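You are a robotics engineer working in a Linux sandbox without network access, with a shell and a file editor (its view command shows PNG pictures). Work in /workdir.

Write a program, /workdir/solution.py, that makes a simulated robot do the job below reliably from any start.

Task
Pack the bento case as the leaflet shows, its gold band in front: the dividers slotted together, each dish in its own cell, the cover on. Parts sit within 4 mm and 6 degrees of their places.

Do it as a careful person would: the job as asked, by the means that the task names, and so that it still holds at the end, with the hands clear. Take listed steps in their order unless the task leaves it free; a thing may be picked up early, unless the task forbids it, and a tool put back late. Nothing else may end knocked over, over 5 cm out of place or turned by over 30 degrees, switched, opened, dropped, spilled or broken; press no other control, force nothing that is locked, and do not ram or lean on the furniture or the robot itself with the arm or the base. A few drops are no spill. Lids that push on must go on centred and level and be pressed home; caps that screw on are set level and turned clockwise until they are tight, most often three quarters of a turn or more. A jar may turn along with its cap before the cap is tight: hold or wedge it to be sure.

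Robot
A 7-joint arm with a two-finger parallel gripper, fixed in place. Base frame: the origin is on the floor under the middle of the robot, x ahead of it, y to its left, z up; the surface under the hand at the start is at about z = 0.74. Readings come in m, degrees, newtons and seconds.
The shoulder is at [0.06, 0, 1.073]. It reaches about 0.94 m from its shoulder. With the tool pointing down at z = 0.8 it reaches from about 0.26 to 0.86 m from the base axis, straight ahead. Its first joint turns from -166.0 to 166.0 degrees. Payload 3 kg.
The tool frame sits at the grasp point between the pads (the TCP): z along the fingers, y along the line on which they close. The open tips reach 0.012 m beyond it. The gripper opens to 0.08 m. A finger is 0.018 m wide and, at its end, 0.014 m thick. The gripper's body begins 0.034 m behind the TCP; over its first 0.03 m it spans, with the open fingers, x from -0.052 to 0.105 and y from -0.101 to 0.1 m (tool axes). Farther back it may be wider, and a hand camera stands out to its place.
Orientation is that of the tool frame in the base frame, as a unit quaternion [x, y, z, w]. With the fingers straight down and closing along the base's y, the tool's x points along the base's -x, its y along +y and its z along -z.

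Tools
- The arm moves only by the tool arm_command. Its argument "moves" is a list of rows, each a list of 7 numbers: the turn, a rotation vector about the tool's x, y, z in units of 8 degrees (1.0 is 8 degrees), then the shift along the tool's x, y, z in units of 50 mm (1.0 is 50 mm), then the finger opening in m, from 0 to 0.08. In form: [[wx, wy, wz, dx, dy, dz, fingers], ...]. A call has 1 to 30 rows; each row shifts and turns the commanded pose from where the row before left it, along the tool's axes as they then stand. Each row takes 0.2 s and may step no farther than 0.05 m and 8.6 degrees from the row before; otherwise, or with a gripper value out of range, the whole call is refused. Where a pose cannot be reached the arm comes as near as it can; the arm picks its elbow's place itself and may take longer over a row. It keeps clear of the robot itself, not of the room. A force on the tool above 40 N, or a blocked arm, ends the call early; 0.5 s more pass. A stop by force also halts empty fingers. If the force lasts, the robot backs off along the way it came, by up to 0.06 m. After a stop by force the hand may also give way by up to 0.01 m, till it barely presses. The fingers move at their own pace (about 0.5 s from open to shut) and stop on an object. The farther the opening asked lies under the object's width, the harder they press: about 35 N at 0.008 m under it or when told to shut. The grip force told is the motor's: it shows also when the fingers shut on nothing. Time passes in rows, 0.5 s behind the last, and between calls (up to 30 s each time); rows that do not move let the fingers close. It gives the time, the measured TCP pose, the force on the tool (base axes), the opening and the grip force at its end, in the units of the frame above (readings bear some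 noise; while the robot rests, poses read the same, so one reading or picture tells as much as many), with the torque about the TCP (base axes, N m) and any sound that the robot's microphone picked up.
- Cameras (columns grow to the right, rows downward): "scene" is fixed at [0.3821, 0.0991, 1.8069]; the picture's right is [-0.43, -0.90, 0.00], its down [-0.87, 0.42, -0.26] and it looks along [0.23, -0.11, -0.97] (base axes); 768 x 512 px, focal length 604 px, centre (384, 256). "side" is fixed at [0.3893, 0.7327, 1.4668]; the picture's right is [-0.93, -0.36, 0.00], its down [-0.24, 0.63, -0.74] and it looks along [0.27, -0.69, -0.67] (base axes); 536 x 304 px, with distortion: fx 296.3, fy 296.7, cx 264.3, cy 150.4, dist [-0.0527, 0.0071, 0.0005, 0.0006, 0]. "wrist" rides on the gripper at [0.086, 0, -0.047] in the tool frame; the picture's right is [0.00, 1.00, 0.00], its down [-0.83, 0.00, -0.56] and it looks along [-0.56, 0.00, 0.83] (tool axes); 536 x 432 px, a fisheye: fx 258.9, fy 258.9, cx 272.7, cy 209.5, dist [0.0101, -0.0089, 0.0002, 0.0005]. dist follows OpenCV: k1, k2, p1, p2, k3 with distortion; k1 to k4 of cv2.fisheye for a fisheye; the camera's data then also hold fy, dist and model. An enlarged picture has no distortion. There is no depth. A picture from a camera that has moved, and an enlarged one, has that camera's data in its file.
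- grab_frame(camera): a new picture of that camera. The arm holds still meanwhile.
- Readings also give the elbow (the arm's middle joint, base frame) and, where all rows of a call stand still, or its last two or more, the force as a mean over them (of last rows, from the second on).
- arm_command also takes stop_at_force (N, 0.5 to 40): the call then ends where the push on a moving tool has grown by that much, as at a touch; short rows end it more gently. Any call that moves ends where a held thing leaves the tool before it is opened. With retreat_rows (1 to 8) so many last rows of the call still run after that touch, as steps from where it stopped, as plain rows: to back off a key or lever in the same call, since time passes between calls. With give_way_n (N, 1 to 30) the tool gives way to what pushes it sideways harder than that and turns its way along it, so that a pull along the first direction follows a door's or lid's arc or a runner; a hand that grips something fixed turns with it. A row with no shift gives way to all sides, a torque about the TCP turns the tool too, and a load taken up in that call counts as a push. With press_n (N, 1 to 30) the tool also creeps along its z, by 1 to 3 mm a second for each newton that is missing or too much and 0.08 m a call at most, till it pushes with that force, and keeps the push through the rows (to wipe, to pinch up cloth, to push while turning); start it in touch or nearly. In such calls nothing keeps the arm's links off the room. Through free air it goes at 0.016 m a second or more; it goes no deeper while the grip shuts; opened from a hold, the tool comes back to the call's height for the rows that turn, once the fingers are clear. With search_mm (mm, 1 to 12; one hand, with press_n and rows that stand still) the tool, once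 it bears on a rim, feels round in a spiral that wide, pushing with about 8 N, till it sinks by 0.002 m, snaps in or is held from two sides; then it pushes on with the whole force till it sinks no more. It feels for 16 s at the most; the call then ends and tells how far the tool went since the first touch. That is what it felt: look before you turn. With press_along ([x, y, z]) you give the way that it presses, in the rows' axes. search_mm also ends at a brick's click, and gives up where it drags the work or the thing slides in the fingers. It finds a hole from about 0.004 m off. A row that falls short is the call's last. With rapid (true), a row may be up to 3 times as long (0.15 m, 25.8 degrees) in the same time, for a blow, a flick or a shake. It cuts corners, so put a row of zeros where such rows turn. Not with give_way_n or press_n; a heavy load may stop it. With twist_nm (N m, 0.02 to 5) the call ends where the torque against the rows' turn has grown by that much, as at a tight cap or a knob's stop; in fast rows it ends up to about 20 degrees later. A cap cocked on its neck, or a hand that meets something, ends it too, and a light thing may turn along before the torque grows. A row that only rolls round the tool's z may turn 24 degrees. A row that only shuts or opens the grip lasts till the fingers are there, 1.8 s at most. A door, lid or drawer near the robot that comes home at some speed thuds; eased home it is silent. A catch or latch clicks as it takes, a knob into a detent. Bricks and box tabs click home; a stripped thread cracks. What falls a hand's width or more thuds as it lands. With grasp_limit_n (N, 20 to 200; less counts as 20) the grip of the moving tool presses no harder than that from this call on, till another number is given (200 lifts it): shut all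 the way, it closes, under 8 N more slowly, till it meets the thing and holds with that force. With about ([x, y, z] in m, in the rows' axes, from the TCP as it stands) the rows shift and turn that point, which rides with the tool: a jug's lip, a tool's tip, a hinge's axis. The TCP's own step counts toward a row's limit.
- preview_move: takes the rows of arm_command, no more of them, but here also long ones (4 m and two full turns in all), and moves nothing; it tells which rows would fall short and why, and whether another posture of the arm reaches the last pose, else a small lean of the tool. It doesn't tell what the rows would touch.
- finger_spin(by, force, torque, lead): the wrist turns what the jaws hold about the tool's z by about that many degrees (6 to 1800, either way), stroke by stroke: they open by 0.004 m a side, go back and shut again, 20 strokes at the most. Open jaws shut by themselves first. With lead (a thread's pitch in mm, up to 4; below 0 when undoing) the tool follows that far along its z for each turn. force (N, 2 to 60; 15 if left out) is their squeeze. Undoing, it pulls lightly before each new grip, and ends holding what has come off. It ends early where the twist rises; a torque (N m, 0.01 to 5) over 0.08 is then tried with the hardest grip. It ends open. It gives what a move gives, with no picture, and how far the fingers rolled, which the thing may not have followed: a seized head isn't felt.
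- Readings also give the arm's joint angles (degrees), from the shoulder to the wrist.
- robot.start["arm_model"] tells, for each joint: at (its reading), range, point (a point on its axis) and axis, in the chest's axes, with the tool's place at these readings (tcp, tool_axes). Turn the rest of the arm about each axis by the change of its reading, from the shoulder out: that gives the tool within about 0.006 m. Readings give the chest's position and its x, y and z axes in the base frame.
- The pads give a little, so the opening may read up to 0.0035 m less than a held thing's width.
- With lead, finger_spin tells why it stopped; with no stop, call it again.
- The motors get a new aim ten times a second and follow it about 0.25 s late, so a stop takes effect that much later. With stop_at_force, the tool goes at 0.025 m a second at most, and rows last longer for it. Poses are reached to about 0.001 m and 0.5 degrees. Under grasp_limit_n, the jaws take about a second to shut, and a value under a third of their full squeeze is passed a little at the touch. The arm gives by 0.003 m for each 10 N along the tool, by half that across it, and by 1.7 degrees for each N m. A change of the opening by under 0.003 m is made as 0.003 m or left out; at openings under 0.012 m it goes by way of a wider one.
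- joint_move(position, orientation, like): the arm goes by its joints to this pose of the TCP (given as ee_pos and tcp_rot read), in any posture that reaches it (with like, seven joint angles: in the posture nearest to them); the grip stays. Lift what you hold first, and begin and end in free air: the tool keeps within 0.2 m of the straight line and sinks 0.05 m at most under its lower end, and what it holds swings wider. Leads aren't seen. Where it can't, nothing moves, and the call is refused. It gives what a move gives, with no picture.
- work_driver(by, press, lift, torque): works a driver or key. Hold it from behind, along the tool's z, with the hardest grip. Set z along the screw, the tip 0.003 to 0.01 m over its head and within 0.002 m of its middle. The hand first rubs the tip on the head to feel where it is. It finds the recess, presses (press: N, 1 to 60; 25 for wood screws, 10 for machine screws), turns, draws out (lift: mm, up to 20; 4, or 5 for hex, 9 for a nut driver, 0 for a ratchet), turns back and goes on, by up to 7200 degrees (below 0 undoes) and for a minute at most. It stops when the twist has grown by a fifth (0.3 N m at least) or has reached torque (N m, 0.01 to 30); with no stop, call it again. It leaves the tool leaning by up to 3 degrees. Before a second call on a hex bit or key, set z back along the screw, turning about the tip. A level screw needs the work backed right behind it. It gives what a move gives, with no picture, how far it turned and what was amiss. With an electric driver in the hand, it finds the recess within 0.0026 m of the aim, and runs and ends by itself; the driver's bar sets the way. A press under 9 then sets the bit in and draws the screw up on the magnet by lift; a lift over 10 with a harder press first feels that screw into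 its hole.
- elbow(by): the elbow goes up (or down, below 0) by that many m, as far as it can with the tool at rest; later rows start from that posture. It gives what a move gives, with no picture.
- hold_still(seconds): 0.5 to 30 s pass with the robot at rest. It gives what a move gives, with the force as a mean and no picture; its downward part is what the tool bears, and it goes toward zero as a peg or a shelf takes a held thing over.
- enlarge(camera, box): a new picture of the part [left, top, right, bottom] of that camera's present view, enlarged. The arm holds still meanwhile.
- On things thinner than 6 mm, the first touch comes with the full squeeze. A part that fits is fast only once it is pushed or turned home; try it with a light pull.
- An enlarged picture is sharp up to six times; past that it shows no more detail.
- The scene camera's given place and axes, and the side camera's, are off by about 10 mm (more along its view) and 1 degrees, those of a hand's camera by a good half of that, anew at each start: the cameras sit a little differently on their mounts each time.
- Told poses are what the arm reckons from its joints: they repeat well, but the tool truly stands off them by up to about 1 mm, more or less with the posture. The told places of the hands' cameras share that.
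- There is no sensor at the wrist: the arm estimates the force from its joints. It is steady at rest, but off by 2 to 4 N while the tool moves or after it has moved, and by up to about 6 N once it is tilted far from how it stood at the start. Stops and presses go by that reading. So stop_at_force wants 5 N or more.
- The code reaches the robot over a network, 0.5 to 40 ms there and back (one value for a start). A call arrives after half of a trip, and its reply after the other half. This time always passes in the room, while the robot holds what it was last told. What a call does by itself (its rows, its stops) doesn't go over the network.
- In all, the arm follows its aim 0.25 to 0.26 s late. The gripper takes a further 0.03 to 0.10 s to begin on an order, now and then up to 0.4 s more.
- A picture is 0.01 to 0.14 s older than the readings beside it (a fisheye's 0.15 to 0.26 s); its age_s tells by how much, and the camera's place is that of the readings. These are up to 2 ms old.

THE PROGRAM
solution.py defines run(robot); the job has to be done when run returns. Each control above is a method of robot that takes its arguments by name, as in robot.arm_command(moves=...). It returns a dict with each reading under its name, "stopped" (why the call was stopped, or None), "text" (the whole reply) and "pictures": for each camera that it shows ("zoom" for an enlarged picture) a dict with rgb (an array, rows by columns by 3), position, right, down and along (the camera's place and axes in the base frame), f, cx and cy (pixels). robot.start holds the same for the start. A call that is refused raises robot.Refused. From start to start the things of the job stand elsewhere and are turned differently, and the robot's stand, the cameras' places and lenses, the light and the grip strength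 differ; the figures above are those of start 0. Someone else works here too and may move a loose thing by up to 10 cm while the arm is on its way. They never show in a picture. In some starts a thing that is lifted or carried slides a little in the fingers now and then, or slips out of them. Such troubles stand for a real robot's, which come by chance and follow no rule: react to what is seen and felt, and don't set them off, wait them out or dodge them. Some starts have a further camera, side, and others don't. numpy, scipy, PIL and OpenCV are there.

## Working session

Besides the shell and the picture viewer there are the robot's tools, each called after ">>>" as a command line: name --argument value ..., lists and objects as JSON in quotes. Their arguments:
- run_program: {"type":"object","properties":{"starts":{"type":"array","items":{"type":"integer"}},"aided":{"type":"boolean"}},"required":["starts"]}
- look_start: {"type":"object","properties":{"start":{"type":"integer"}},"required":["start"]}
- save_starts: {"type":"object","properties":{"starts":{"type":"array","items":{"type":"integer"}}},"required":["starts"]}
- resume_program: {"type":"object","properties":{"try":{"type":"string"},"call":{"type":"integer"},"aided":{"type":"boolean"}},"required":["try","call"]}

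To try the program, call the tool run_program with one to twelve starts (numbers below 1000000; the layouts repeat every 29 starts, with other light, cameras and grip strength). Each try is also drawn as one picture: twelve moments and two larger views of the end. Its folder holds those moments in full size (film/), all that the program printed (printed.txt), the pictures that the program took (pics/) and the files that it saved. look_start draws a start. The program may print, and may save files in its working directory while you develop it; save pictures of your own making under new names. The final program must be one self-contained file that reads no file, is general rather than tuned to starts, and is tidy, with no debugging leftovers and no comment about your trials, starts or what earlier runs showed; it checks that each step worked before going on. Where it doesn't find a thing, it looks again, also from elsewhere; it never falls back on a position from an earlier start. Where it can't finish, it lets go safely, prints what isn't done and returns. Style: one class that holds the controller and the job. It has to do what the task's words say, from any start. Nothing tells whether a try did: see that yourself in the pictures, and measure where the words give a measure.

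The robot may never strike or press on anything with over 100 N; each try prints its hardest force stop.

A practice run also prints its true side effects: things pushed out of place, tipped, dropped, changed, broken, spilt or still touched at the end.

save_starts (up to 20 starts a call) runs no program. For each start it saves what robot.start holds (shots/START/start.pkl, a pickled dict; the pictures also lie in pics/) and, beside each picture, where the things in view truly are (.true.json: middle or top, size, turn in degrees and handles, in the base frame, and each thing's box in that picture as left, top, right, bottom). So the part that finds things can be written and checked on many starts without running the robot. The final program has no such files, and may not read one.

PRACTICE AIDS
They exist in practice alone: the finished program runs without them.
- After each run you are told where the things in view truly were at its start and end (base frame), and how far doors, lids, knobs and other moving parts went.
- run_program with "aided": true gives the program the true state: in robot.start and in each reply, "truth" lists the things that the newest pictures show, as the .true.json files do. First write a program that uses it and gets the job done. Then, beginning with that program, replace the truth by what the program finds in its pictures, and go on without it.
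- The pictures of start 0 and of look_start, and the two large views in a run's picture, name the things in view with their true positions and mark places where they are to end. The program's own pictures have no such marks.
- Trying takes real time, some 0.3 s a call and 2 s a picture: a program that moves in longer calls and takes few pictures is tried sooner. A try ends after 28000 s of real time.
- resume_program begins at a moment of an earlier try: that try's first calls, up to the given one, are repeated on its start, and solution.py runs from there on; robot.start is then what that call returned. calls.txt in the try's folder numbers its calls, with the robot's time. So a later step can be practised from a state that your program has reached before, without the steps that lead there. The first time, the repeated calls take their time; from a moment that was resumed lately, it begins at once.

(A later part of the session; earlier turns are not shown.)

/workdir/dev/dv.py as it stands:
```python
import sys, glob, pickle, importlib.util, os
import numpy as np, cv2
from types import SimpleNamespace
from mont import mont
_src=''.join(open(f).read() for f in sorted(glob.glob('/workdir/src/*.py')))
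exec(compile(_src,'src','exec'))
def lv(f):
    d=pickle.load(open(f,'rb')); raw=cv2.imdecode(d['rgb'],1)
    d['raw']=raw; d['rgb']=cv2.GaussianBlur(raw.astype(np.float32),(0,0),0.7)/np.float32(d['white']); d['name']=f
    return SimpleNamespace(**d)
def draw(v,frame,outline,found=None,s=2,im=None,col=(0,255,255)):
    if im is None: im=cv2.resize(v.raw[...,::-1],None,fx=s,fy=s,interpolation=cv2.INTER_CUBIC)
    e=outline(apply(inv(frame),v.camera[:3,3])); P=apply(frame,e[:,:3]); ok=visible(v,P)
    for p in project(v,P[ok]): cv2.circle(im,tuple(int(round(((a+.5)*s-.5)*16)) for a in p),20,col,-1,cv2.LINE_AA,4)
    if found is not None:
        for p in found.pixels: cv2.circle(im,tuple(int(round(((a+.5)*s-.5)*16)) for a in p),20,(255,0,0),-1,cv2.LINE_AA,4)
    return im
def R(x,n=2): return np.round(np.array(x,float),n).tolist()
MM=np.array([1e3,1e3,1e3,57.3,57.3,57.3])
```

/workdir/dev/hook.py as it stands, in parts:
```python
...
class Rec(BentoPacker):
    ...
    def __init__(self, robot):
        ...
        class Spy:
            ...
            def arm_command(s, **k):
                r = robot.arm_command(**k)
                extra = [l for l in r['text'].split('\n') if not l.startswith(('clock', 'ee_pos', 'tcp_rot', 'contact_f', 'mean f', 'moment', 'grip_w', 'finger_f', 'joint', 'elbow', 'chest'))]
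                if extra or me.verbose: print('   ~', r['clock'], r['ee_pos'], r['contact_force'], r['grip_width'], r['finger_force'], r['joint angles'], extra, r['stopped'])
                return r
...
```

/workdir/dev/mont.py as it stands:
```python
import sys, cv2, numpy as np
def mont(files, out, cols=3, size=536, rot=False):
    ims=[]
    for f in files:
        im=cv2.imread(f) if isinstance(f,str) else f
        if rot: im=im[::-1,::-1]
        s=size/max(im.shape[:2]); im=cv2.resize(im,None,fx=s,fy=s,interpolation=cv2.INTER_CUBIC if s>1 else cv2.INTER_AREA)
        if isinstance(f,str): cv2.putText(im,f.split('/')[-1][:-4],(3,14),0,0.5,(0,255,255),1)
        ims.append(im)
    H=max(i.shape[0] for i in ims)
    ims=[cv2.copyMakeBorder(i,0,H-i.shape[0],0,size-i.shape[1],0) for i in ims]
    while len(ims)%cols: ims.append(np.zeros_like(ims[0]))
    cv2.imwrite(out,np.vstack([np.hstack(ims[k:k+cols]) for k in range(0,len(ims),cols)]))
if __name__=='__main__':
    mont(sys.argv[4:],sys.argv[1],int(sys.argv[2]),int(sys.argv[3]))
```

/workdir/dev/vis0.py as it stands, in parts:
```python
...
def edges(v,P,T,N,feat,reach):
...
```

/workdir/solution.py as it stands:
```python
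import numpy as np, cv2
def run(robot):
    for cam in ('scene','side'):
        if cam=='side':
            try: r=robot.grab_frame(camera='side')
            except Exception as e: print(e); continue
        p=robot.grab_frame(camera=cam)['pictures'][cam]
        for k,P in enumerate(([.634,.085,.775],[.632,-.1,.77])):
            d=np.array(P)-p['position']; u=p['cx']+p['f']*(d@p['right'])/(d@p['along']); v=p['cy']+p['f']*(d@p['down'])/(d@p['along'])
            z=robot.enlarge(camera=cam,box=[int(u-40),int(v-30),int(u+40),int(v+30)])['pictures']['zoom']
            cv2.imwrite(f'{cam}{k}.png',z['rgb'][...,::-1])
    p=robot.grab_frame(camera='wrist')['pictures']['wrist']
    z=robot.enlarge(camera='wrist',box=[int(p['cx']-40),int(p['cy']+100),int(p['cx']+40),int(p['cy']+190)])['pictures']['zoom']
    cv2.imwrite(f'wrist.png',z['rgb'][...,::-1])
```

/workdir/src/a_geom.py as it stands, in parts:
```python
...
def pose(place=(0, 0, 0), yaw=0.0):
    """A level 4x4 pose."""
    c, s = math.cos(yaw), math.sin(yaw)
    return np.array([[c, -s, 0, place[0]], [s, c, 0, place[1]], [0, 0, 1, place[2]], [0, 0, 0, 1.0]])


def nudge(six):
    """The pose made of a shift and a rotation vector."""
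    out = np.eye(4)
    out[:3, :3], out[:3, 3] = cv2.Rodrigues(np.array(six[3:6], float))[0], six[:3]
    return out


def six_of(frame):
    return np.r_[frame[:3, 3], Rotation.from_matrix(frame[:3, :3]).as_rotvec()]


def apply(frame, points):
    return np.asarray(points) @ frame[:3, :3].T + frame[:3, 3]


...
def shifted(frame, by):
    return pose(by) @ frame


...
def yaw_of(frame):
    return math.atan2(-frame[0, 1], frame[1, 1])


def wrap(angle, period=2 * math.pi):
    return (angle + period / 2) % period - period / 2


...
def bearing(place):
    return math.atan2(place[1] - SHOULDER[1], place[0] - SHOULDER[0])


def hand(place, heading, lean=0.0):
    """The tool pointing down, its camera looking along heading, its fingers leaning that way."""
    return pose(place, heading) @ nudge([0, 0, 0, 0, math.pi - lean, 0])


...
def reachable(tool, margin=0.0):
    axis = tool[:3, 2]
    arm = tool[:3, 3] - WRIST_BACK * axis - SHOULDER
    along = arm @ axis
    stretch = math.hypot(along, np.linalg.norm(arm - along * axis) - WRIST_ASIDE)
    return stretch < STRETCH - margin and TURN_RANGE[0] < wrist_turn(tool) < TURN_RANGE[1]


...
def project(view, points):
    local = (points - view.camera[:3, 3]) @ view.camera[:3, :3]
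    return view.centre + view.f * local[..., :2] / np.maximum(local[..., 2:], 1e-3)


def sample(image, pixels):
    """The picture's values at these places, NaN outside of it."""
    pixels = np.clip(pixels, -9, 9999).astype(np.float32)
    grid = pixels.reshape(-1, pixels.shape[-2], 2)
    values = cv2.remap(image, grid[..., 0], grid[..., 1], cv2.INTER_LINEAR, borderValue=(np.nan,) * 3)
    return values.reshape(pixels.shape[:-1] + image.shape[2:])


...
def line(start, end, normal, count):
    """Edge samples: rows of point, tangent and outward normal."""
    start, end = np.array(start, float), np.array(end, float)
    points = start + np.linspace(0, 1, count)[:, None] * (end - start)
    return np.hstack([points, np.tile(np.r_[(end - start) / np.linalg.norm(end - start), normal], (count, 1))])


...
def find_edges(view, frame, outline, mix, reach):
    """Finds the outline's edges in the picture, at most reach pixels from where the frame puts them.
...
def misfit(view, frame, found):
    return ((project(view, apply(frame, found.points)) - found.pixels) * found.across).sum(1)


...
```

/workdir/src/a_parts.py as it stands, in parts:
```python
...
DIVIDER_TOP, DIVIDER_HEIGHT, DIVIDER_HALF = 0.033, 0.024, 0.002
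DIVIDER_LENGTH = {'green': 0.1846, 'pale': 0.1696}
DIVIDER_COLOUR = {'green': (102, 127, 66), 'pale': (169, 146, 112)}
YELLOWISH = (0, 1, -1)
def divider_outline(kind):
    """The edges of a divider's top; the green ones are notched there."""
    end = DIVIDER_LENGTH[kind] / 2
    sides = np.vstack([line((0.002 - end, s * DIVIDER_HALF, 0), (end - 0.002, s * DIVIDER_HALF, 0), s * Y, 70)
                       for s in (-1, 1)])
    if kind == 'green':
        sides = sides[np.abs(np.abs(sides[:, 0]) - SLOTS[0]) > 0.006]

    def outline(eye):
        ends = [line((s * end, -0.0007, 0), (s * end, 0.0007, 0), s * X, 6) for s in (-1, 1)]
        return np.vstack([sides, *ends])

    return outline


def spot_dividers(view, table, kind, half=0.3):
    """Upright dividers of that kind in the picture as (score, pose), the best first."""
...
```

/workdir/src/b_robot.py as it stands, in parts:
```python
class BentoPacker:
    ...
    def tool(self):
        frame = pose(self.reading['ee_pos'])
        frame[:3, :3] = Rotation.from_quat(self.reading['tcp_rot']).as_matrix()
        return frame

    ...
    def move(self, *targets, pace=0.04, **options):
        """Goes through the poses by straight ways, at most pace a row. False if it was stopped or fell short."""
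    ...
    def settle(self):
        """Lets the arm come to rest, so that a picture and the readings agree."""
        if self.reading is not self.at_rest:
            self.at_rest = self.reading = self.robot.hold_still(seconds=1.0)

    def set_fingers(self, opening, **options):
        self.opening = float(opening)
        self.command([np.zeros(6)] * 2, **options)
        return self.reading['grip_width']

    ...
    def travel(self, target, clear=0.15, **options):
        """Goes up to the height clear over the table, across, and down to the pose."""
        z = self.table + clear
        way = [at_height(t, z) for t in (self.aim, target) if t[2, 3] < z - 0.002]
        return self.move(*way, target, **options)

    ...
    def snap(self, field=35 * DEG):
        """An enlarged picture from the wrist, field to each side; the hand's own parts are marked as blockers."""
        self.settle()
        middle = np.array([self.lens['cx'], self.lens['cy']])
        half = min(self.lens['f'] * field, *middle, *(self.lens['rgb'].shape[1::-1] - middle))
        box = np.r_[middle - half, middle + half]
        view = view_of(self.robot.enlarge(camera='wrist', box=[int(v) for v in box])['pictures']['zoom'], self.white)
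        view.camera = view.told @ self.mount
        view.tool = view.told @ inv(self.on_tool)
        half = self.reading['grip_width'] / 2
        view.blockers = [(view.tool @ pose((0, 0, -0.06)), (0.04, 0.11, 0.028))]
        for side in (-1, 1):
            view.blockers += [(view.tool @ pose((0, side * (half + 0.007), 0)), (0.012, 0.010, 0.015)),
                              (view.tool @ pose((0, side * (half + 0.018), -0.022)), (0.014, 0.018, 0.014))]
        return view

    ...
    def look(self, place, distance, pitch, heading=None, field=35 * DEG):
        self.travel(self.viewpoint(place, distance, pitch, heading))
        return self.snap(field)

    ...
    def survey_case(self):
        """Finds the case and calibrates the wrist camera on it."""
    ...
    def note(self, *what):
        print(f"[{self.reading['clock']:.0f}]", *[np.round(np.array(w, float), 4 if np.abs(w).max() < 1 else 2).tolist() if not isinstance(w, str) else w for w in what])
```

View /workdir/tmp/a.png

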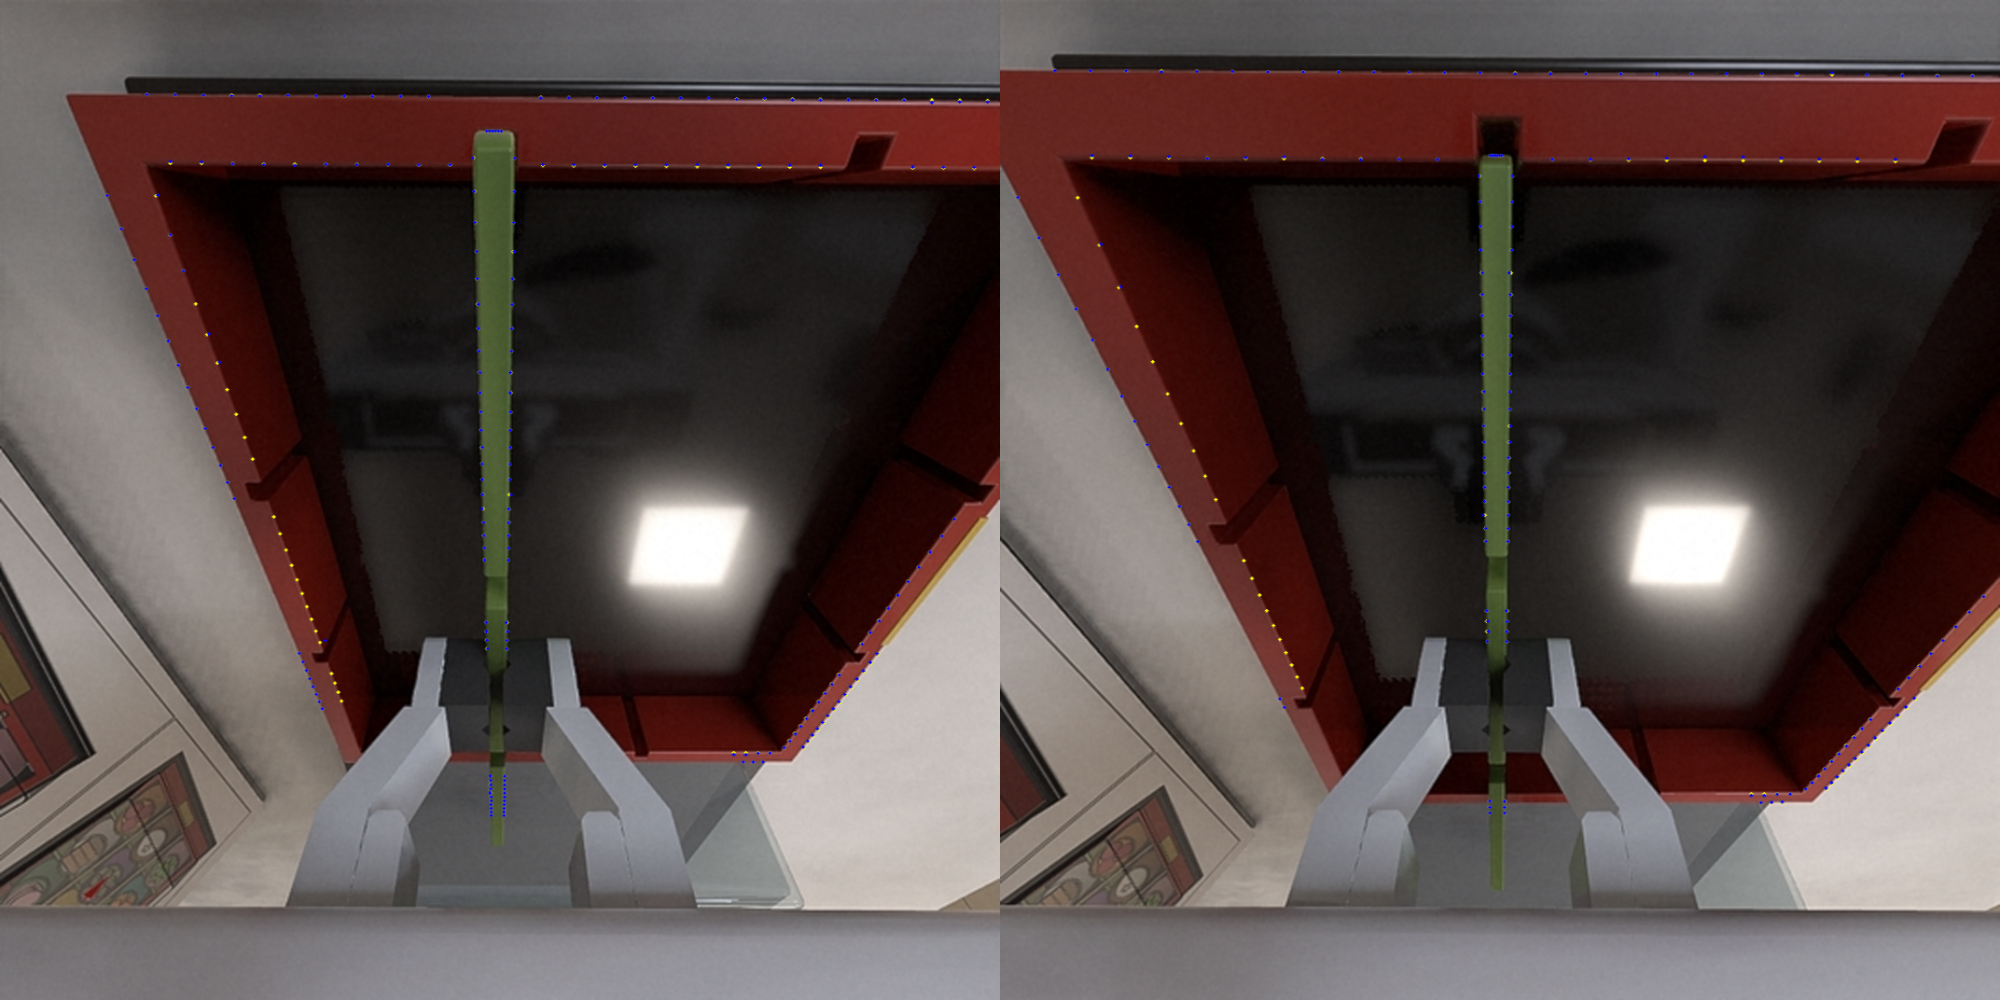

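```bash
cd /workdir/dev; cat > t6.py <<'E'
from dv import *
d='/workdir/runs/011_start3'
v=lv(glob.glob(d+'/v*_hover0_5.pkl')[0]); print(v.f,v.centre,R(apply(inv(v.tool),v.camera[:3,3])*1e3), R(apply(inv(v.case),v.camera[:3,3])*1e3))
ims=[]
for dd,tag in ((d,'rack0'),('/workdir/runs/010_start15','rack'),('/workdir/runs/010_start20','rack'),('/workdir/runs/010_start2','rack')):
  v=lv(glob.glob(dd+f'/v*_{tag}.pkl')[0])
  for kind in ('green','pale'):
    for s,p in spot_dividers(v,v.table,kind,.15)[:2]:
        az=bearing(p[:3,3]); p=pose(p[:3,3],az+wrap(yaw_of(p)-az,np.pi))
        p,s=fit([v],p,divider_outline(kind),YELLOWISH,[.005,.003,1e-4,1e-4,1e-4,.03],(10,5,2))
        xs=np.arange(-.1,.1,.0001)
        g=sample(v.rgb,project(v,apply(p,np.array([[(x,0,0) for x in xs]]))))[0]@np.array(YELLOWISH)
        dg=g[8:]-g[:-8]; a=xs[4:-4][dg[:250].argmax()]; b=xs[4:-4][-250:][dg[-250:].argmin()]
        print(kind,R([a*1e3,b*1e3,(b-a)*1e3],1),'eye',R(apply(inv(p),v.camera[:3,3])*1e3,0))
E
python t6.py; cd ../runs/007_start3; python ../../dev/mont.py /workdir/tmp/a.png 4 480 d?zz.png
```

```text
223.7 [269.  268.5] [82.95, 0.62, -46.79] [81.72, 27.75, 80.0]
green [-92.3, 88.9, 181.2] eye [-40.0, 26.0, 184.0]
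green [-89.0, 92.4, 181.4] eye [-37.0, -1.0, 184.0]
pale [-84.8, 82.1, 166.9] eye [-39.0, -54.0, 184.0]
pale [-82.4, 84.7, 167.1] eye [-37.0, -28.0, 184.0]
green [-92.4, 90.0, 182.4] eye [-62.0, 33.0, 209.0]
green [-92.2, 89.8, 182.0] eye [-62.0, 6.0, 209.0]
pale [-84.7, 82.7, 167.4] eye [-61.0, -47.0, 209.0]
pale [-84.6, 83.5, 168.1] eye [-61.0, -20.0, 209.0]
green [-92.3, 90.0, 182.3] eye [-60.0, 10.0, 207.0]
green [-92.1, 89.6, 181.7] eye [-59.0, 37.0, 207.0]
pale [-84.9, 82.9, 167.8] eye [-59.0, -44.0, 207.0]
pale [-84.9, 83.1, 168.0] eye [-59.0, -17.0, 207.0]
green [-92.2, 90.5, 182.7] eye [-78.0, 41.0, 204.0]
green [-92.2, 90.0, 182.2] eye [-78.0, 14.0, 204.0]
pale [-84.8, 83.4, 168.2] eye [-78.0, -13.0, 204.0]
pale [-84.7, 83.7, 168.4] eye [-77.0, -39.0, 204.0]
```

View /workdir/tmp/a.png

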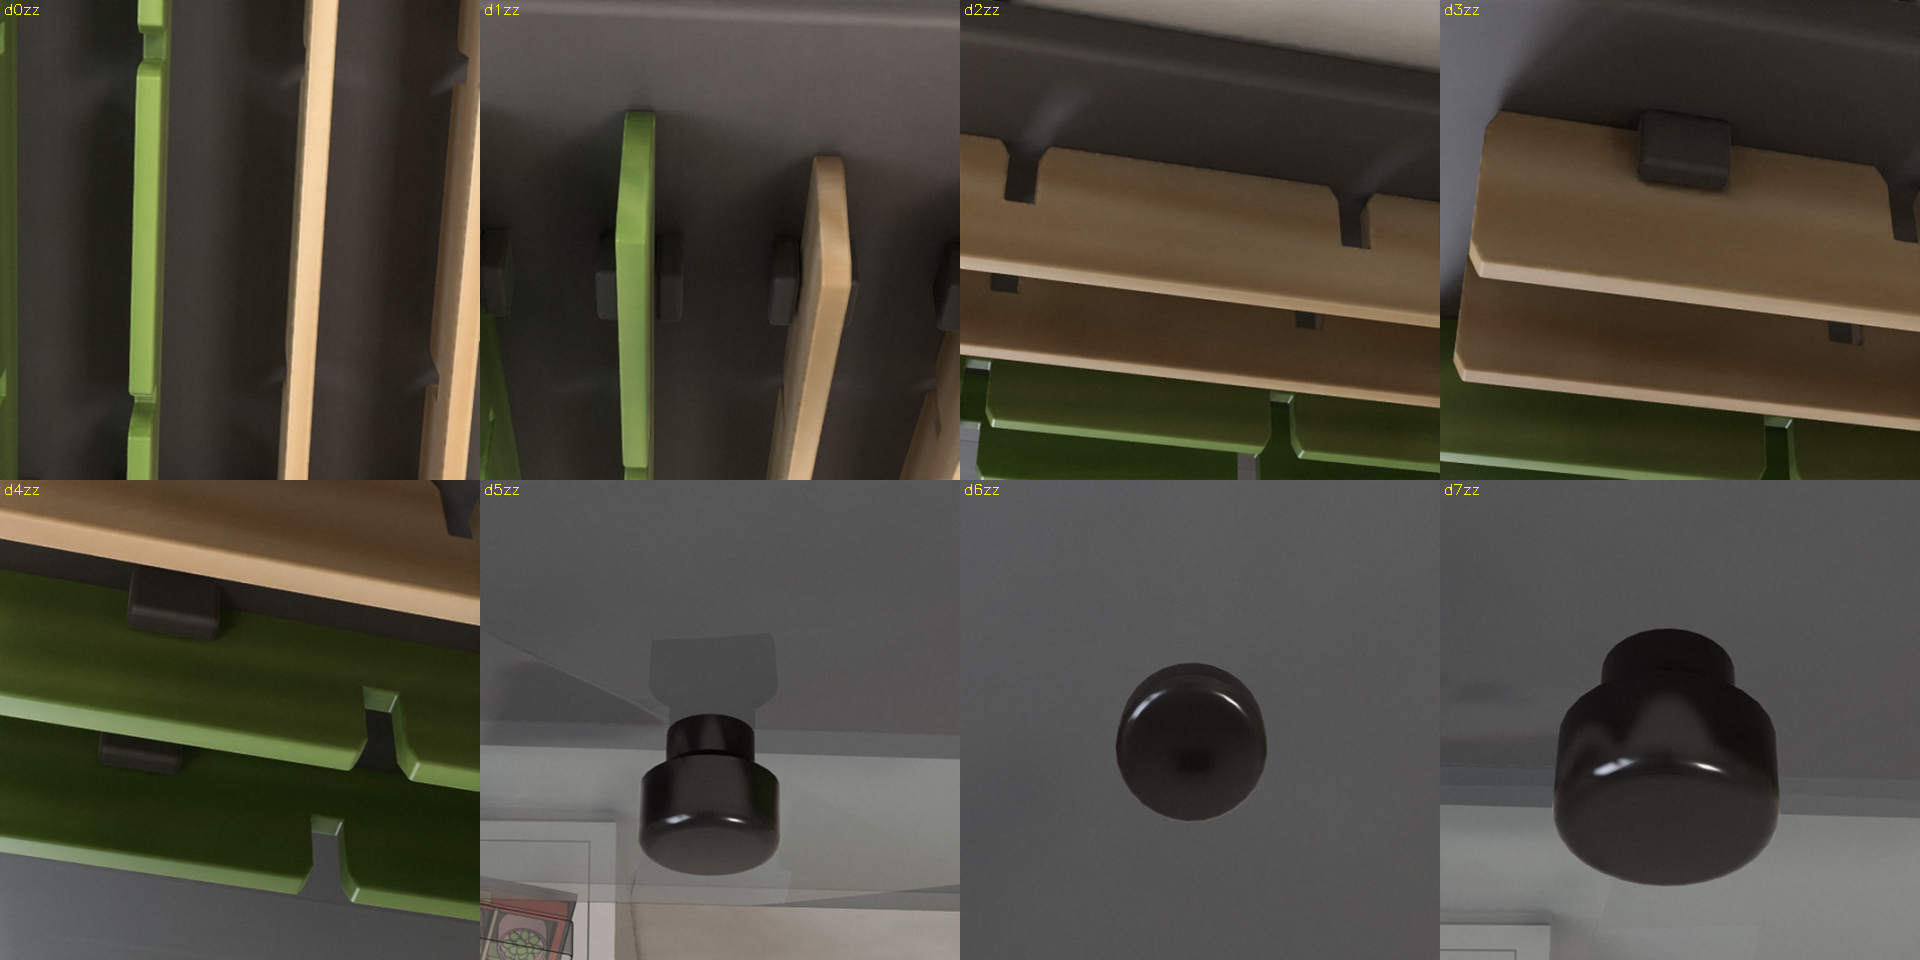

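```bash
cd /workdir/dev; cat > t6.py <<'E'
from dv import *
d='/workdir/runs/011_start3'
v=lv(glob.glob(d+'/v*_held0.pkl')[0])
g=v.tool@nudge([0,0,.004,0,np.pi,0])
o=divider_outline('green')
f=find_edges(v,g,o,YELLOWISH,20); m=misfit(v,g,f); k=np.abs(f.points[:,1])<.001
print(f.points[k],m[k],f.pixels[k], f.sought)
h,s=fit([v],g,o,YELLOWISH,[.005,.003,.001,1e-4,.01,.03],(20,8,3,2)); print(R(six_of(inv(g)@h)*MM),s)
E
python t6.py
```

```text
[[-0.0923  -0.0007   0.     ]
 [-0.0923  -0.00042  0.     ]
 [-0.0923  -0.00014  0.     ]
 [-0.0923   0.00014  0.     ]
 [-0.0923   0.00042  0.     ]
 [-0.0923   0.0007   0.     ]] [20.77187943 20.83732128 20.96931976 21.         21.         21.        ] [[263.1064604   69.81587651]
 [264.80375371  69.91196761]
 [266.49976093  70.07460297]
 [268.19751194  70.13593506]
 [269.89573184  70.16659038]
 [271.59386691  70.19724417]] 56
[2.41, 0.18, -0.91, 0.0, -0.33, 0.51] 1.0
```

```bash
cd /workdir; python - <<'E'
s=open('src/a_parts.py').read()
s=s.replace('''        ends = [line((s * end, -0.0007, 0), (s * end, 0.0007, 0), s * X, 6) for s in (-1, 1)]
        return np.vstack([sides, *ends])
''','''        edges = [sides]
        for s in (-1, 1):
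            slope = (end - s * eye[0]) / eye[2]
            x, z = (end - 0.0015, 0) if slope > 0.5 else (end, -0.003 if slope > 0 else 0.003 - DIVIDER_HEIGHT)
            edges.append(line((s * x, -0.0007, z), (s * x, 0.0007, z), s * X, 8))
        return np.vstack(edges)
''').replace("the green ones are notched there.","the green ones are notched there, and all corners are chamfered.").replace("'green': 0.1846, 'pale': 0.1696","'green': 0.185, 'pale': 0.170")
open('src/a_parts.py','w').write(s)
s=open('src/b_robot.py').read()
s=s.replace("(0.04, 0.11, 0.028)","(0.028, 0.11, 0.026)").replace("side * (half + 0.018), -0.022)), (0.014, 0.018, 0.014)","side * (half + 0.02), -0.022)), (0.012, 0.014, 0.014)")
open('src/b_robot.py','w').write(s)
E
cat > dev/e6.py <<'E'
MM=np.array([1e3,1e3,1e3,57.3,57.3,57.3])
def run(robot):
    b = Rec(robot); b.verbose = False
    b.tag = 'cal'; b.survey_case()
    c = b.case[:3, 3]; az = bearing(c)
    p = apply(pose(SHOULDER * X, az + 28 * DEG), (math.hypot(c[0] - .06, c[1]) + .05, 0, c[2]))
    b.tag = 'sweep'; v = b.look(p, 0.38, 25 * DEG)
    rack = {k: [p for s, p in spot_dividers(v, b.table, k)[:2]] for k in ('green', 'pale')}
    if b.case[:2, 1] @ c[:2] < 0: b.case = b.case @ pose(yaw=math.pi)
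    for n, (kind, side) in enumerate((('green', 1), ('green', -1), ('pale', 1), ('pale', -1))):
        d = rack[kind].pop()
        az = bearing(d[:3, 3]); d = pose(d[:3, 3], az + wrap(yaw_of(d) - az, math.pi))
        b.opening = 0.08
        b.tag = f'rack{n}'; v = b.look(d[:3, 3], 0.19, 12 * DEG, yaw_of(d))
        d, s = fit([v], d, divider_outline(kind), YELLOWISH, [.005, .003, 1e-4, 1e-4, 1e-4, .03], (14, 6, 2))
        options = [(shift / .01 + lean / 2, d @ hand((-shift, 0, 0.003), 0, lean * DEG), shift, lean) for shift in np.arange(0, .056, .005) for lean in range(0, 11, 2)]
        o = min((o for o in options if reachable(o[1], 0.004)), key=lambda o: o[0]); grip = o[1]
        b.note('divider', s, d[:3, 3], o[2], o[3])
        b.opening = 0.013
        b.move(shifted(grip, .03 * Z))
        b.move(grip, pace=.01, stop_at_force=8); b.settle()
        held = inv(b.tool()) @ d
        b.set_fingers(0)
        b.move(shifted(grip, .02 * Z), pace=.01)
        slot = pose((0, side * SLOTS[1], 0), math.pi) if kind == 'green' else pose((side * SLOTS[0], 0, 0), math.pi / 2)
        b.travel(b.case @ slot @ pose(.012 * Z + DIVIDER_HEIGHT * Z) @ inv(held))
        def measure(tag, reaches):
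            b.tag = tag; v = b.snap(42 * DEG)
            h, s = fit([v], v.tool @ held, divider_outline(kind), YELLOWISH, [.01, .003, .003, 1e-4, .1, .03], reaches)
            v.blockers.append((h @ pose(-.012 * Z), (.096, .004, .014)))
            cs, s2 = fit([v], b.case, case_outline, RED, [.003, .003, .002, .002, .002, .03], (10, 4, 2))
            e = inv(cs @ slot) @ h; L = DIVIDER_LENGTH[kind] / 2
            ends = apply(e, [(-L, 0, -.024), (L, 0, -.024)]) - [(-L, 0, 0), (L, 0, 0)]
            b.note(tag, s, s2, 'slid', (six_of(inv(v.tool @ held) @ h) * MM)[[0, 2, 4]], 'case', (six_of(inv(b.case) @ cs) * MM)[[0, 1, 2, 5]], 'ends', ends * 1e3, 'roll', six_of(e)[3] * 57.3)
            return v, h, cs, ends
        v, h, cs, ends = measure(f'high{n}', (50, 20, 8, 3, 2)); held = inv(v.tool) @ h
        if ends[:, 2].min() < -.1: return
        for k in range(4):
            b.move(cs @ slot @ pose((.002 + DIVIDER_HEIGHT) * Z) @ inv(held), pace=.005)
            v, h, cs, ends = measure(f'hover{n}_{k}', (20, 8, 3, 2)); held = inv(v.tool) @ h
            top = cs @ slot @ pose(DIVIDER_HEIGHT * Z)
            way = [top @ pose((0, 0.0013 * min(1, (j + 1) / 6) * math.sin(j * math.pi / 3) * (j < 25), 0.0015 - 0.005 * j / 25)) @ inv(held) for j in range(26)]
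            ok = b.move(*way, stop_at_force=12)
            v, h, cs, ends = measure(f'enter{n}_{k}', (30, 8, 3, 2)); held = inv(v.tool) @ h
            if ends[:, 2].max() < -.0015: break
        else: return
        ok = b.move(cs @ slot @ pose(-.002 * Z) @ inv(held), pace=.004, stop_at_force=10)
        v, h, cs, ends = measure(f'home{n}', (30, 8, 3, 2))
        if ends[:, 2].max() > -.02: return
        b.set_fingers(.014)
        b.move(shifted(b.aim, .03 * Z), pace=.015)
    b.opening = .08
    b.tag = 'end'; b.look(b.case[:3, 3], .22, 5 * DEG)
E
sed -i "s/r\['joint angles'\], extra, r\['stopped'\])/[e[:70] for e in extra])/" dev/hook.py
cat src/a_*.py src/b_robot.py dev/hook.py dev/e6.py > solution.py
```

```text
(no output)
```

>>> run_program --starts '[3,11]' --aided true

```text
start 3: the program ran to its end; ended at 195 s after 125 calls; force stops 0; side effects: bb short0 is still touched; picture: runs/013_start3/film.png
truly, at the start (base frame, m): bento case middle [0.604, -0.008, 0.756], turned -91.0 degrees; long green divider middle [0.615, 0.396, 0.761], turned -2.0 degrees; short pale divider middle [0.617, 0.449, 0.761], turned -2.0 degrees; long green divider middle [0.614, 0.369, 0.761], turned -2.0 degrees; short pale divider middle [0.616, 0.422, 0.761], turned -2.0 degrees; clear cover middle [0.609, 0.235, 0.79], turned -92.0 degrees; blue omelette dish middle [0.617, -0.361, 0.764], turned -82.0 degrees; yellow black bean dish middle [0.668, -0.196, 0.764], turned -82.0 degrees; green radish dish middle [0.533, -0.294, 0.764], turned -82.0 degrees; teal carrot dish middle [0.69, -0.351, 0.764], turned -82.0 degrees; purple knotweed dish middle [0.522, -0.217, 0.764], turned -82.0 degrees; white pork dish middle [0.679,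 -0.274, 0.764], turned -82.0 degrees; pink soy bean dish middle [0.544, -0.372, 0.764], turned -82.0 degrees; brown rice dish middle [0.595, -0.207, 0.764], turned -82.0 degrees; orange plum dish middle [0.606, -0.284, 0.764], turned -82.0 degrees; square steel tray middle [0.606, -0.284, 0.75], turned -82.0 degrees
truly, at the end (base frame, m): bento case middle [0.604, -0.009, 0.756], turned -91.0 degrees; long green divider middle [0.633, -0.009, 0.76], turned 90.0 degrees; short pale divider middle [0.605, 0.022, 0.779], turned -1.0 degrees; long green divider middle [0.577, -0.008, 0.76], turned 89.0 degrees; short pale divider middle [0.605, -0.04, 0.76], turned -1.0 degrees; clear cover middle [0.609, 0.234, 0.79], turned -92.0 degrees; blue omelette dish middle [0.617, -0.361, 0.764], turned -82.0 degrees; yellow black bean dish middle [0.668, -0.196, 0.764], turned -82.0 degrees; green radish dish middle [0.533, -0.294, 0.764], turned -82.0 degrees; teal carrot dish middle [0.69, -0.351, 0.764], turned -82.0 degrees; purple knotweed dish middle [0.522, -0.217, 0.764], turned -82.0 degrees; white pork dish middle [0.679, -0.274, 0.764], turned -82.0 degrees; pink soy bean dish middle [0.544, -0.372, 0.764], turned -82.0 degrees; brown rice dish middle [0.595, -0.207, 0.764], turned -82.0 degrees; orange plum dish middle [0.606, -0.284, 0.764], turned -82.0 degrees; bento leaflet middle [0.872, -0.009, 0.873], turned -90.0 degrees
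1], [0.3, -1.39, 12.12]] roll 0.0828
[88] hover1_0 1.0 0.8333 slid [-0.0192, -0.0379, 0.0083] case [-0.25, -0.39, -1.31, 0.08] ends [[0.72, -0.18, 2.26], [0.71, -0.68, 3.3]] roll 0.0806
[96] enter1_0 1.0 0.7923 slid [0.0382, 0.0258, 0.0092] case [-0.19, -0.11, -1.62, 0.08] ends [[0.35, -0.65, -4.06], [0.35, -0.85, -3.05]] roll 0.1095
[99] home1 0.9878 0.7477 slid [-1.37, 0.35, -0.44] case [-0.34, -0.38, -1.71, 0.15] ends [[-0.92, -0.66, -24.95], [-0.93, -0.89, -23.07]] roll 0.0367
[107] divider 0.9936 [0.6163, 0.423, 0.7728] 0.0 0.0
[120] high2 0.7791 0.9529 slid [0.58, -1.27, 0.19] case [0.47, 0.57, -1.03, 0.01] ends [[0.24, -0.27, 12.04], [0.23, -1.6, 11.33]] roll 0.042
[123] hover2_0 0.8256 0.9342 slid [-0.015, 0.0648, 0.0234] case [0.45, 0.59, -1.21, -0.02] ends [[0.3, -0.94, 2.74], [0.3, -0.69, 1.88]] roll 0.0349
[130] enter2_0 0.8488 0.9296 slid [-0.02, -0.2365, -0.1204] case [0.47, 0.63, -1.31, -0.01] ends [[0.48, -0.83, -3.28], [0.48, -0.7, -3.76]] roll 0.0712
[134] home2 0.907 0.8947 slid [-0.042, -0.0908, -0.2205] case [0.25, 0.44, -1.6, 0.02] ends [[0.92, -0.79, -24.3], [0.92, -0.63, -23.98]] roll 0.023
[143] divider 1.0 [0.6172, 0.4497, 0.7728] 0.0 0.0
[155] high3 0.5784 0.9412 slid [0.85, -1.37, 0.71] case [-0.11, 0.34, -1.39, 0.08] ends [[0.69, -1.69, 13.65], [0.67, -2.56, 11.22]] roll -0.1781
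[158] hover3_0 0.7174 0.9805 slid [-0.17, 1.87, -1.85] case [-0.25, 0.78, -1.4, 0.08] ends [[1.05, -1.22, 1.77], [0.98, -0.44, 6.86]] roll 0.0029
[165] enter3_0 0.6346 0.9366 slid [-0.45, 3.18, -3.18] case [-0.14, 0.29, -1.59, 0.09] ends [[2.27, -0.77, -4.02], [2.01, -1.09, 5.51]] roll 0.0472
[168] hover3_1 0.8295 0.9583 slid [0.31, -4.38, 4.64] case [-0.17, 0.36, -1.33, 0.06] ends [[-0.7, -1.63, 4.65], [-1.25, 0.09, -8.94]] roll 0.1008
[175] enter3_1 0.64 0.9718 slid [-0.44, 3.37, -3.59] case [-0.03, 0.68, -1.67, 0.13] ends [[1.91, -0.71, -4.64], [1.63, -1.07, 5.05]] roll 0.1385
[178] hover3_2 0.6 0.9724 slid [-0.18, 2.43, -2.12] case [-0.08, 0.35, -1.6, 0.13] ends [[2.0, -1.57, 1.48], [1.88, -0.24, 7.89]] roll 0.0296
[185] enter3_2 0.9048 0.9407 slid [0.19, -5.91, 5.91] case [0.07, 0.25, -1.59, 0.11] ends [[-1.41, -1.06, 0.68], [-2.37, -0.61, -17.35]] roll 0.2649
[188] hover3_3 0.6957 0.9671 slid [-0.19, 1.66, -1.91] case [-0.11, 0.69, -1.59, 0.13] ends [[0.51, -0.88, 0.98], [0.41, -0.51, 6.73]] roll -0.0386
[195] enter3_3 0.6481 0.9433 slid [-0.45, 3.56, -3.56] case [0.03, 0.48, -1.45, 0.11] ends [[1.68, -0.67, -4.68], [1.38, -1.35, 5.4]] roll 0.126

start 11: the program ran to its end; ended at 85 s after 59 calls; force stops 0; side effects: bb long0 is still touched; picture: runs/013_start11/film.png
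truly, at the start (base frame, m): bento case middle [0.507, 0.493, 0.756], turned -46.0 degrees; long green divider middle [0.222, 0.782, 0.761], turned 41.0 degrees; short pale divider middle [0.186, 0.823, 0.761], turned 41.0 degrees; long green divider middle [0.24, 0.762, 0.761], turned 41.0 degrees; short pale divider middle [0.204, 0.802, 0.761], turned 41.0 degrees; clear cover middle [0.328, 0.661, 0.79], turned -49.0 degrees; blue omelette dish middle [0.76, 0.255, 0.764], turned -48.0 degrees; yellow black bean dish middle [0.711, 0.421, 0.764], turned -48.0 degrees; green radish dish middle [0.653, 0.264, 0.764], turned -48.0 degrees; teal carrot dish middle [0.815, 0.305, 0.764], turned -48.0 degrees; purple knotweed dish middle [0.601, 0.322, 0.764], turned -48.0 degrees; white pork dish middle [0.763, 0.363, 0.764], turned -48.0 degrees; pink soy bean dish middle [0.705, 0.206, 0.764], turned -48.0 degrees; brown rice dish middle [0.656, 0.372, 0.764], turned -48.0 degrees; orange plum dish middle [0.708, 0.314, 0.764], turned -48.0 degrees; square steel tray middle [0.708, 0.314, 0.75], turned -48.0 degrees
truly, at the end (base frame, m): bento case middle [0.511, 0.49, 0.756], turned -47.0 degrees; long green divider middle [0.531, 0.512, 0.772], turned 133.0 degrees; short pale divider middle [0.186, 0.823, 0.761], turned 41.0 degrees; long green divider middle [0.24, 0.762, 0.761], turned 41.0 degrees; short pale divider middle [0.204, 0.802, 0.761], turned 41.0 degrees; clear cover middle [0.328, 0.661, 0.79], turned -49.0 degrees; blue omelette dish middle [0.76, 0.255, 0.764], turned -48.0 degrees; yellow black bean dish middle [0.711, 0.421, 0.764], turned -48.0 degrees; green radish dish middle [0.653, 0.264, 0.764], turned -48.0 degrees; teal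 carrot dish middle [0.815, 0.305, 0.764], turned -48.0 degrees; purple knotweed dish middle [0.601, 0.322, 0.764], turned -48.0 degrees; white pork dish middle [0.763, 0.363, 0.764], turned -48.0 degrees; pink soy bean dish middle [0.705, 0.206, 0.764], turned -48.0 degrees; brown rice dish middle [0.656, 0.372, 0.764], turned -48.0 degrees; orange plum dish middle [0.708, 0.314, 0.764], turned -48.0 degrees; bento leaflet middle [0.709, 0.664, 0.873], turned -46.0 degrees
[0] rough case 0.976 [0.506, 0.5067, 0.772]
[6] case 0.8118 [1.02, 1.0, 0.98]
[27] calibrated 0.8828 [7.48, 2.71, -6.71, -0.13, 0.19, 0.86] [0.5081, 0.4936, 0.7718] -46.44
[37] divider 1.0 [0.2229, 0.7828, 0.7728] 0.02 0.0
[50] high0 0.9265 0.8406 slid [-1.72, 6.19, 4.14] case [-1.01, -0.07, -1.02, 0.02] ends [[-4.11, 3.55, 25.98], [-4.67, -1.26, 12.39]] roll 0.15
[53] hover0_0 0.8684 0.8487 slid [-0.72, 1.44, 4.12] case [-1.07, -0.2, -1.25, -0.0] ends [[-2.62, -1.78, 16.24], [-3.18, -3.38, 1.92]] roll -0.089
   ~ 54.4 [0.5425, 0.5045, 0.7959] [-1.3, 0.2, 2.1] 0.0032 29.0 ['stopped in row 3: the force on the tool changed by as much as was aske']
[56] enter0_0 0.8438 0.8017 slid [2.0, 0.38, -2.48] case [-1.14, -0.24, -1.09, -0.01] ends [[2.46, -3.91, 3.97], [2.33, -3.21, 10.96]] roll 0.006
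[59] hover0_1 0.871 0.7798 slid [1.05, 0.19, -0.07] case [-0.34, -0.1, -1.05, -0.24] ends [[2.74, -1.84, 1.91], [2.73, -0.08, 2.0]] roll 0.173
[66] enter0_1 0.8333 0.7885 slid [-1.11, 0.8, -1.61] case [1.45, -0.24, -0.84, -0.64] ends [[2.62, -1.99, -4.23], [2.52, 0.16, 1.4]] roll 0.1148
[69] hover0_2 0.8621 0.8257 slid [-0.2, 1.19, -1.2] case [2.44, -0.03, -1.02, -0.91] ends [[2.32, -1.3, 0.91], [2.27, 0.5, 4.64]] roll 0.3946
[76] enter0_2 0.8 0.8378 slid [-0.37, 1.42, -1.77] case [3.15, -0.03, -1.21, -1.08] ends [[2.85, -1.68, -3.33], [2.72, -0.18, 3.42]] roll -0.034
[78] hover0_3 0.871 0.8305 slid [-1.15, 1.15, -1.83] case [4.53, -0.08, -1.35, -1.44] ends [[2.01, -1.33, 0.13], [1.91, -0.04, 5.9]] roll 0.1854
[86] enter0_3 0.8167 0.8652 slid [0.23, 1.25, -2.57] case [4.46, -0.06, -1.21, -1.43] ends [[3.21, -0.84, -6.05], [3.02, -0.55, 2.28]] roll 0.3268
```

```bash
cd /workdir/dev; head -12 ../runs/013_start3/printed.txt | cut -c1-200; cat > sh.py <<'E'
import sys
from dv import *
d,cols,size=sys.argv[1],int(sys.argv[2]),int(sys.argv[3]); ims=[]
for tag in sys.argv[4:]:
    dd=d
    if ':' in tag: dd,tag=tag.split(':')
    for f in sorted(glob.glob(f'/workdir/runs/{dd}/v*_{tag}.pkl') or glob.glob(f'/workdir/runs/{dd}/v{tag}_*.pkl')):
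        im=lv(f).raw[...,::-1].copy(); cv2.putText(im,f.split('/')[-1][1:-4],(3,16),0,.6,(255,0,255),2); ims.append(im)
mont(ims,'/workdir/tmp/a.png',cols,size)
E
python sh.py 013_start3 3 640 high3 hover3_0 enter3_0 013_start11:high0 013_start11:hover0_0 013_start11:enter0_1
```

```text
[0] rough case 0.9764 [0.6048, -0.0157, 0.772]
[6] case 0.9949 [1.02, 0.99, 0.98]
[27] calibrated 0.8704 [0.89, 2.06, 2.55, 0.26, 0.01, -0.16] [0.6042, -0.0077, 0.7718] -90.79
[37] divider 0.9412 [0.6154, 0.3957, 0.7728] 0.0 0.0
[50] high0 1.0 0.817 slid [0.38, -1.76, -0.17] case [-0.35, 0.14, -1.14, 0.03] ends [[0.41, 0.87, 10.63], [0.4, -0.0, 11.41]] roll -0.0471
[53] hover0_0 1.0 0.8286 slid [-0.0083, -0.0067, -0.0113] case [-0.23, 0.35, -1.34, 0.06] ends [[-0.08, 0.62, 2.24], [-0.08, -0.43, 3.02]] roll -0.0558
[61] enter0_0 1.0 0.797 slid [-0.0955, -0.0552, -0.0497] case [-0.19, 0.16, -1.07, 0.07] ends [[0.23, -0.92, -3.74], [0.23, -0.78, -2.76]] roll -0.014
[64] home0 0.9756 0.7544 slid [-0.8935, 0.18, -0.1062] case [-0.28, 0.22, -1.5, 0.08] ends [[-0.96, -0.24, -24.98], [-0.96, 0.22, -23.74]] roll -0.0849
[72] divider 0.9412 [0.6143, 0.3689, 0.7728] 0.0 0.0
[86] high1 1.0 0.8224 slid [0.34, -1.65, -0.18] case [-0.49, -0.28, -1.1, 0.07] ends [[0.31, -0.9, 11.11], [0.3, -1.39, 12.12]] roll 0.0828
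[88] hover1_0 1.0 0.8333 slid [-0.0192, -0.0379, 0.0083] case [-0.25, -0.39, -1.31, 0.08] ends [[0.72, -0.18, 2.26], [0.71, -0.68, 3.3]] roll 0.0806
[96] enter1_0 1.0 0.7923 slid [0.0382, 0.0258, 0.0092] case [-0.19, -0.11, -1.62, 0.08] ends [[0.35, -0.65, -4.06], [0.35, -0.85, -3.05]] roll 0.1095
```

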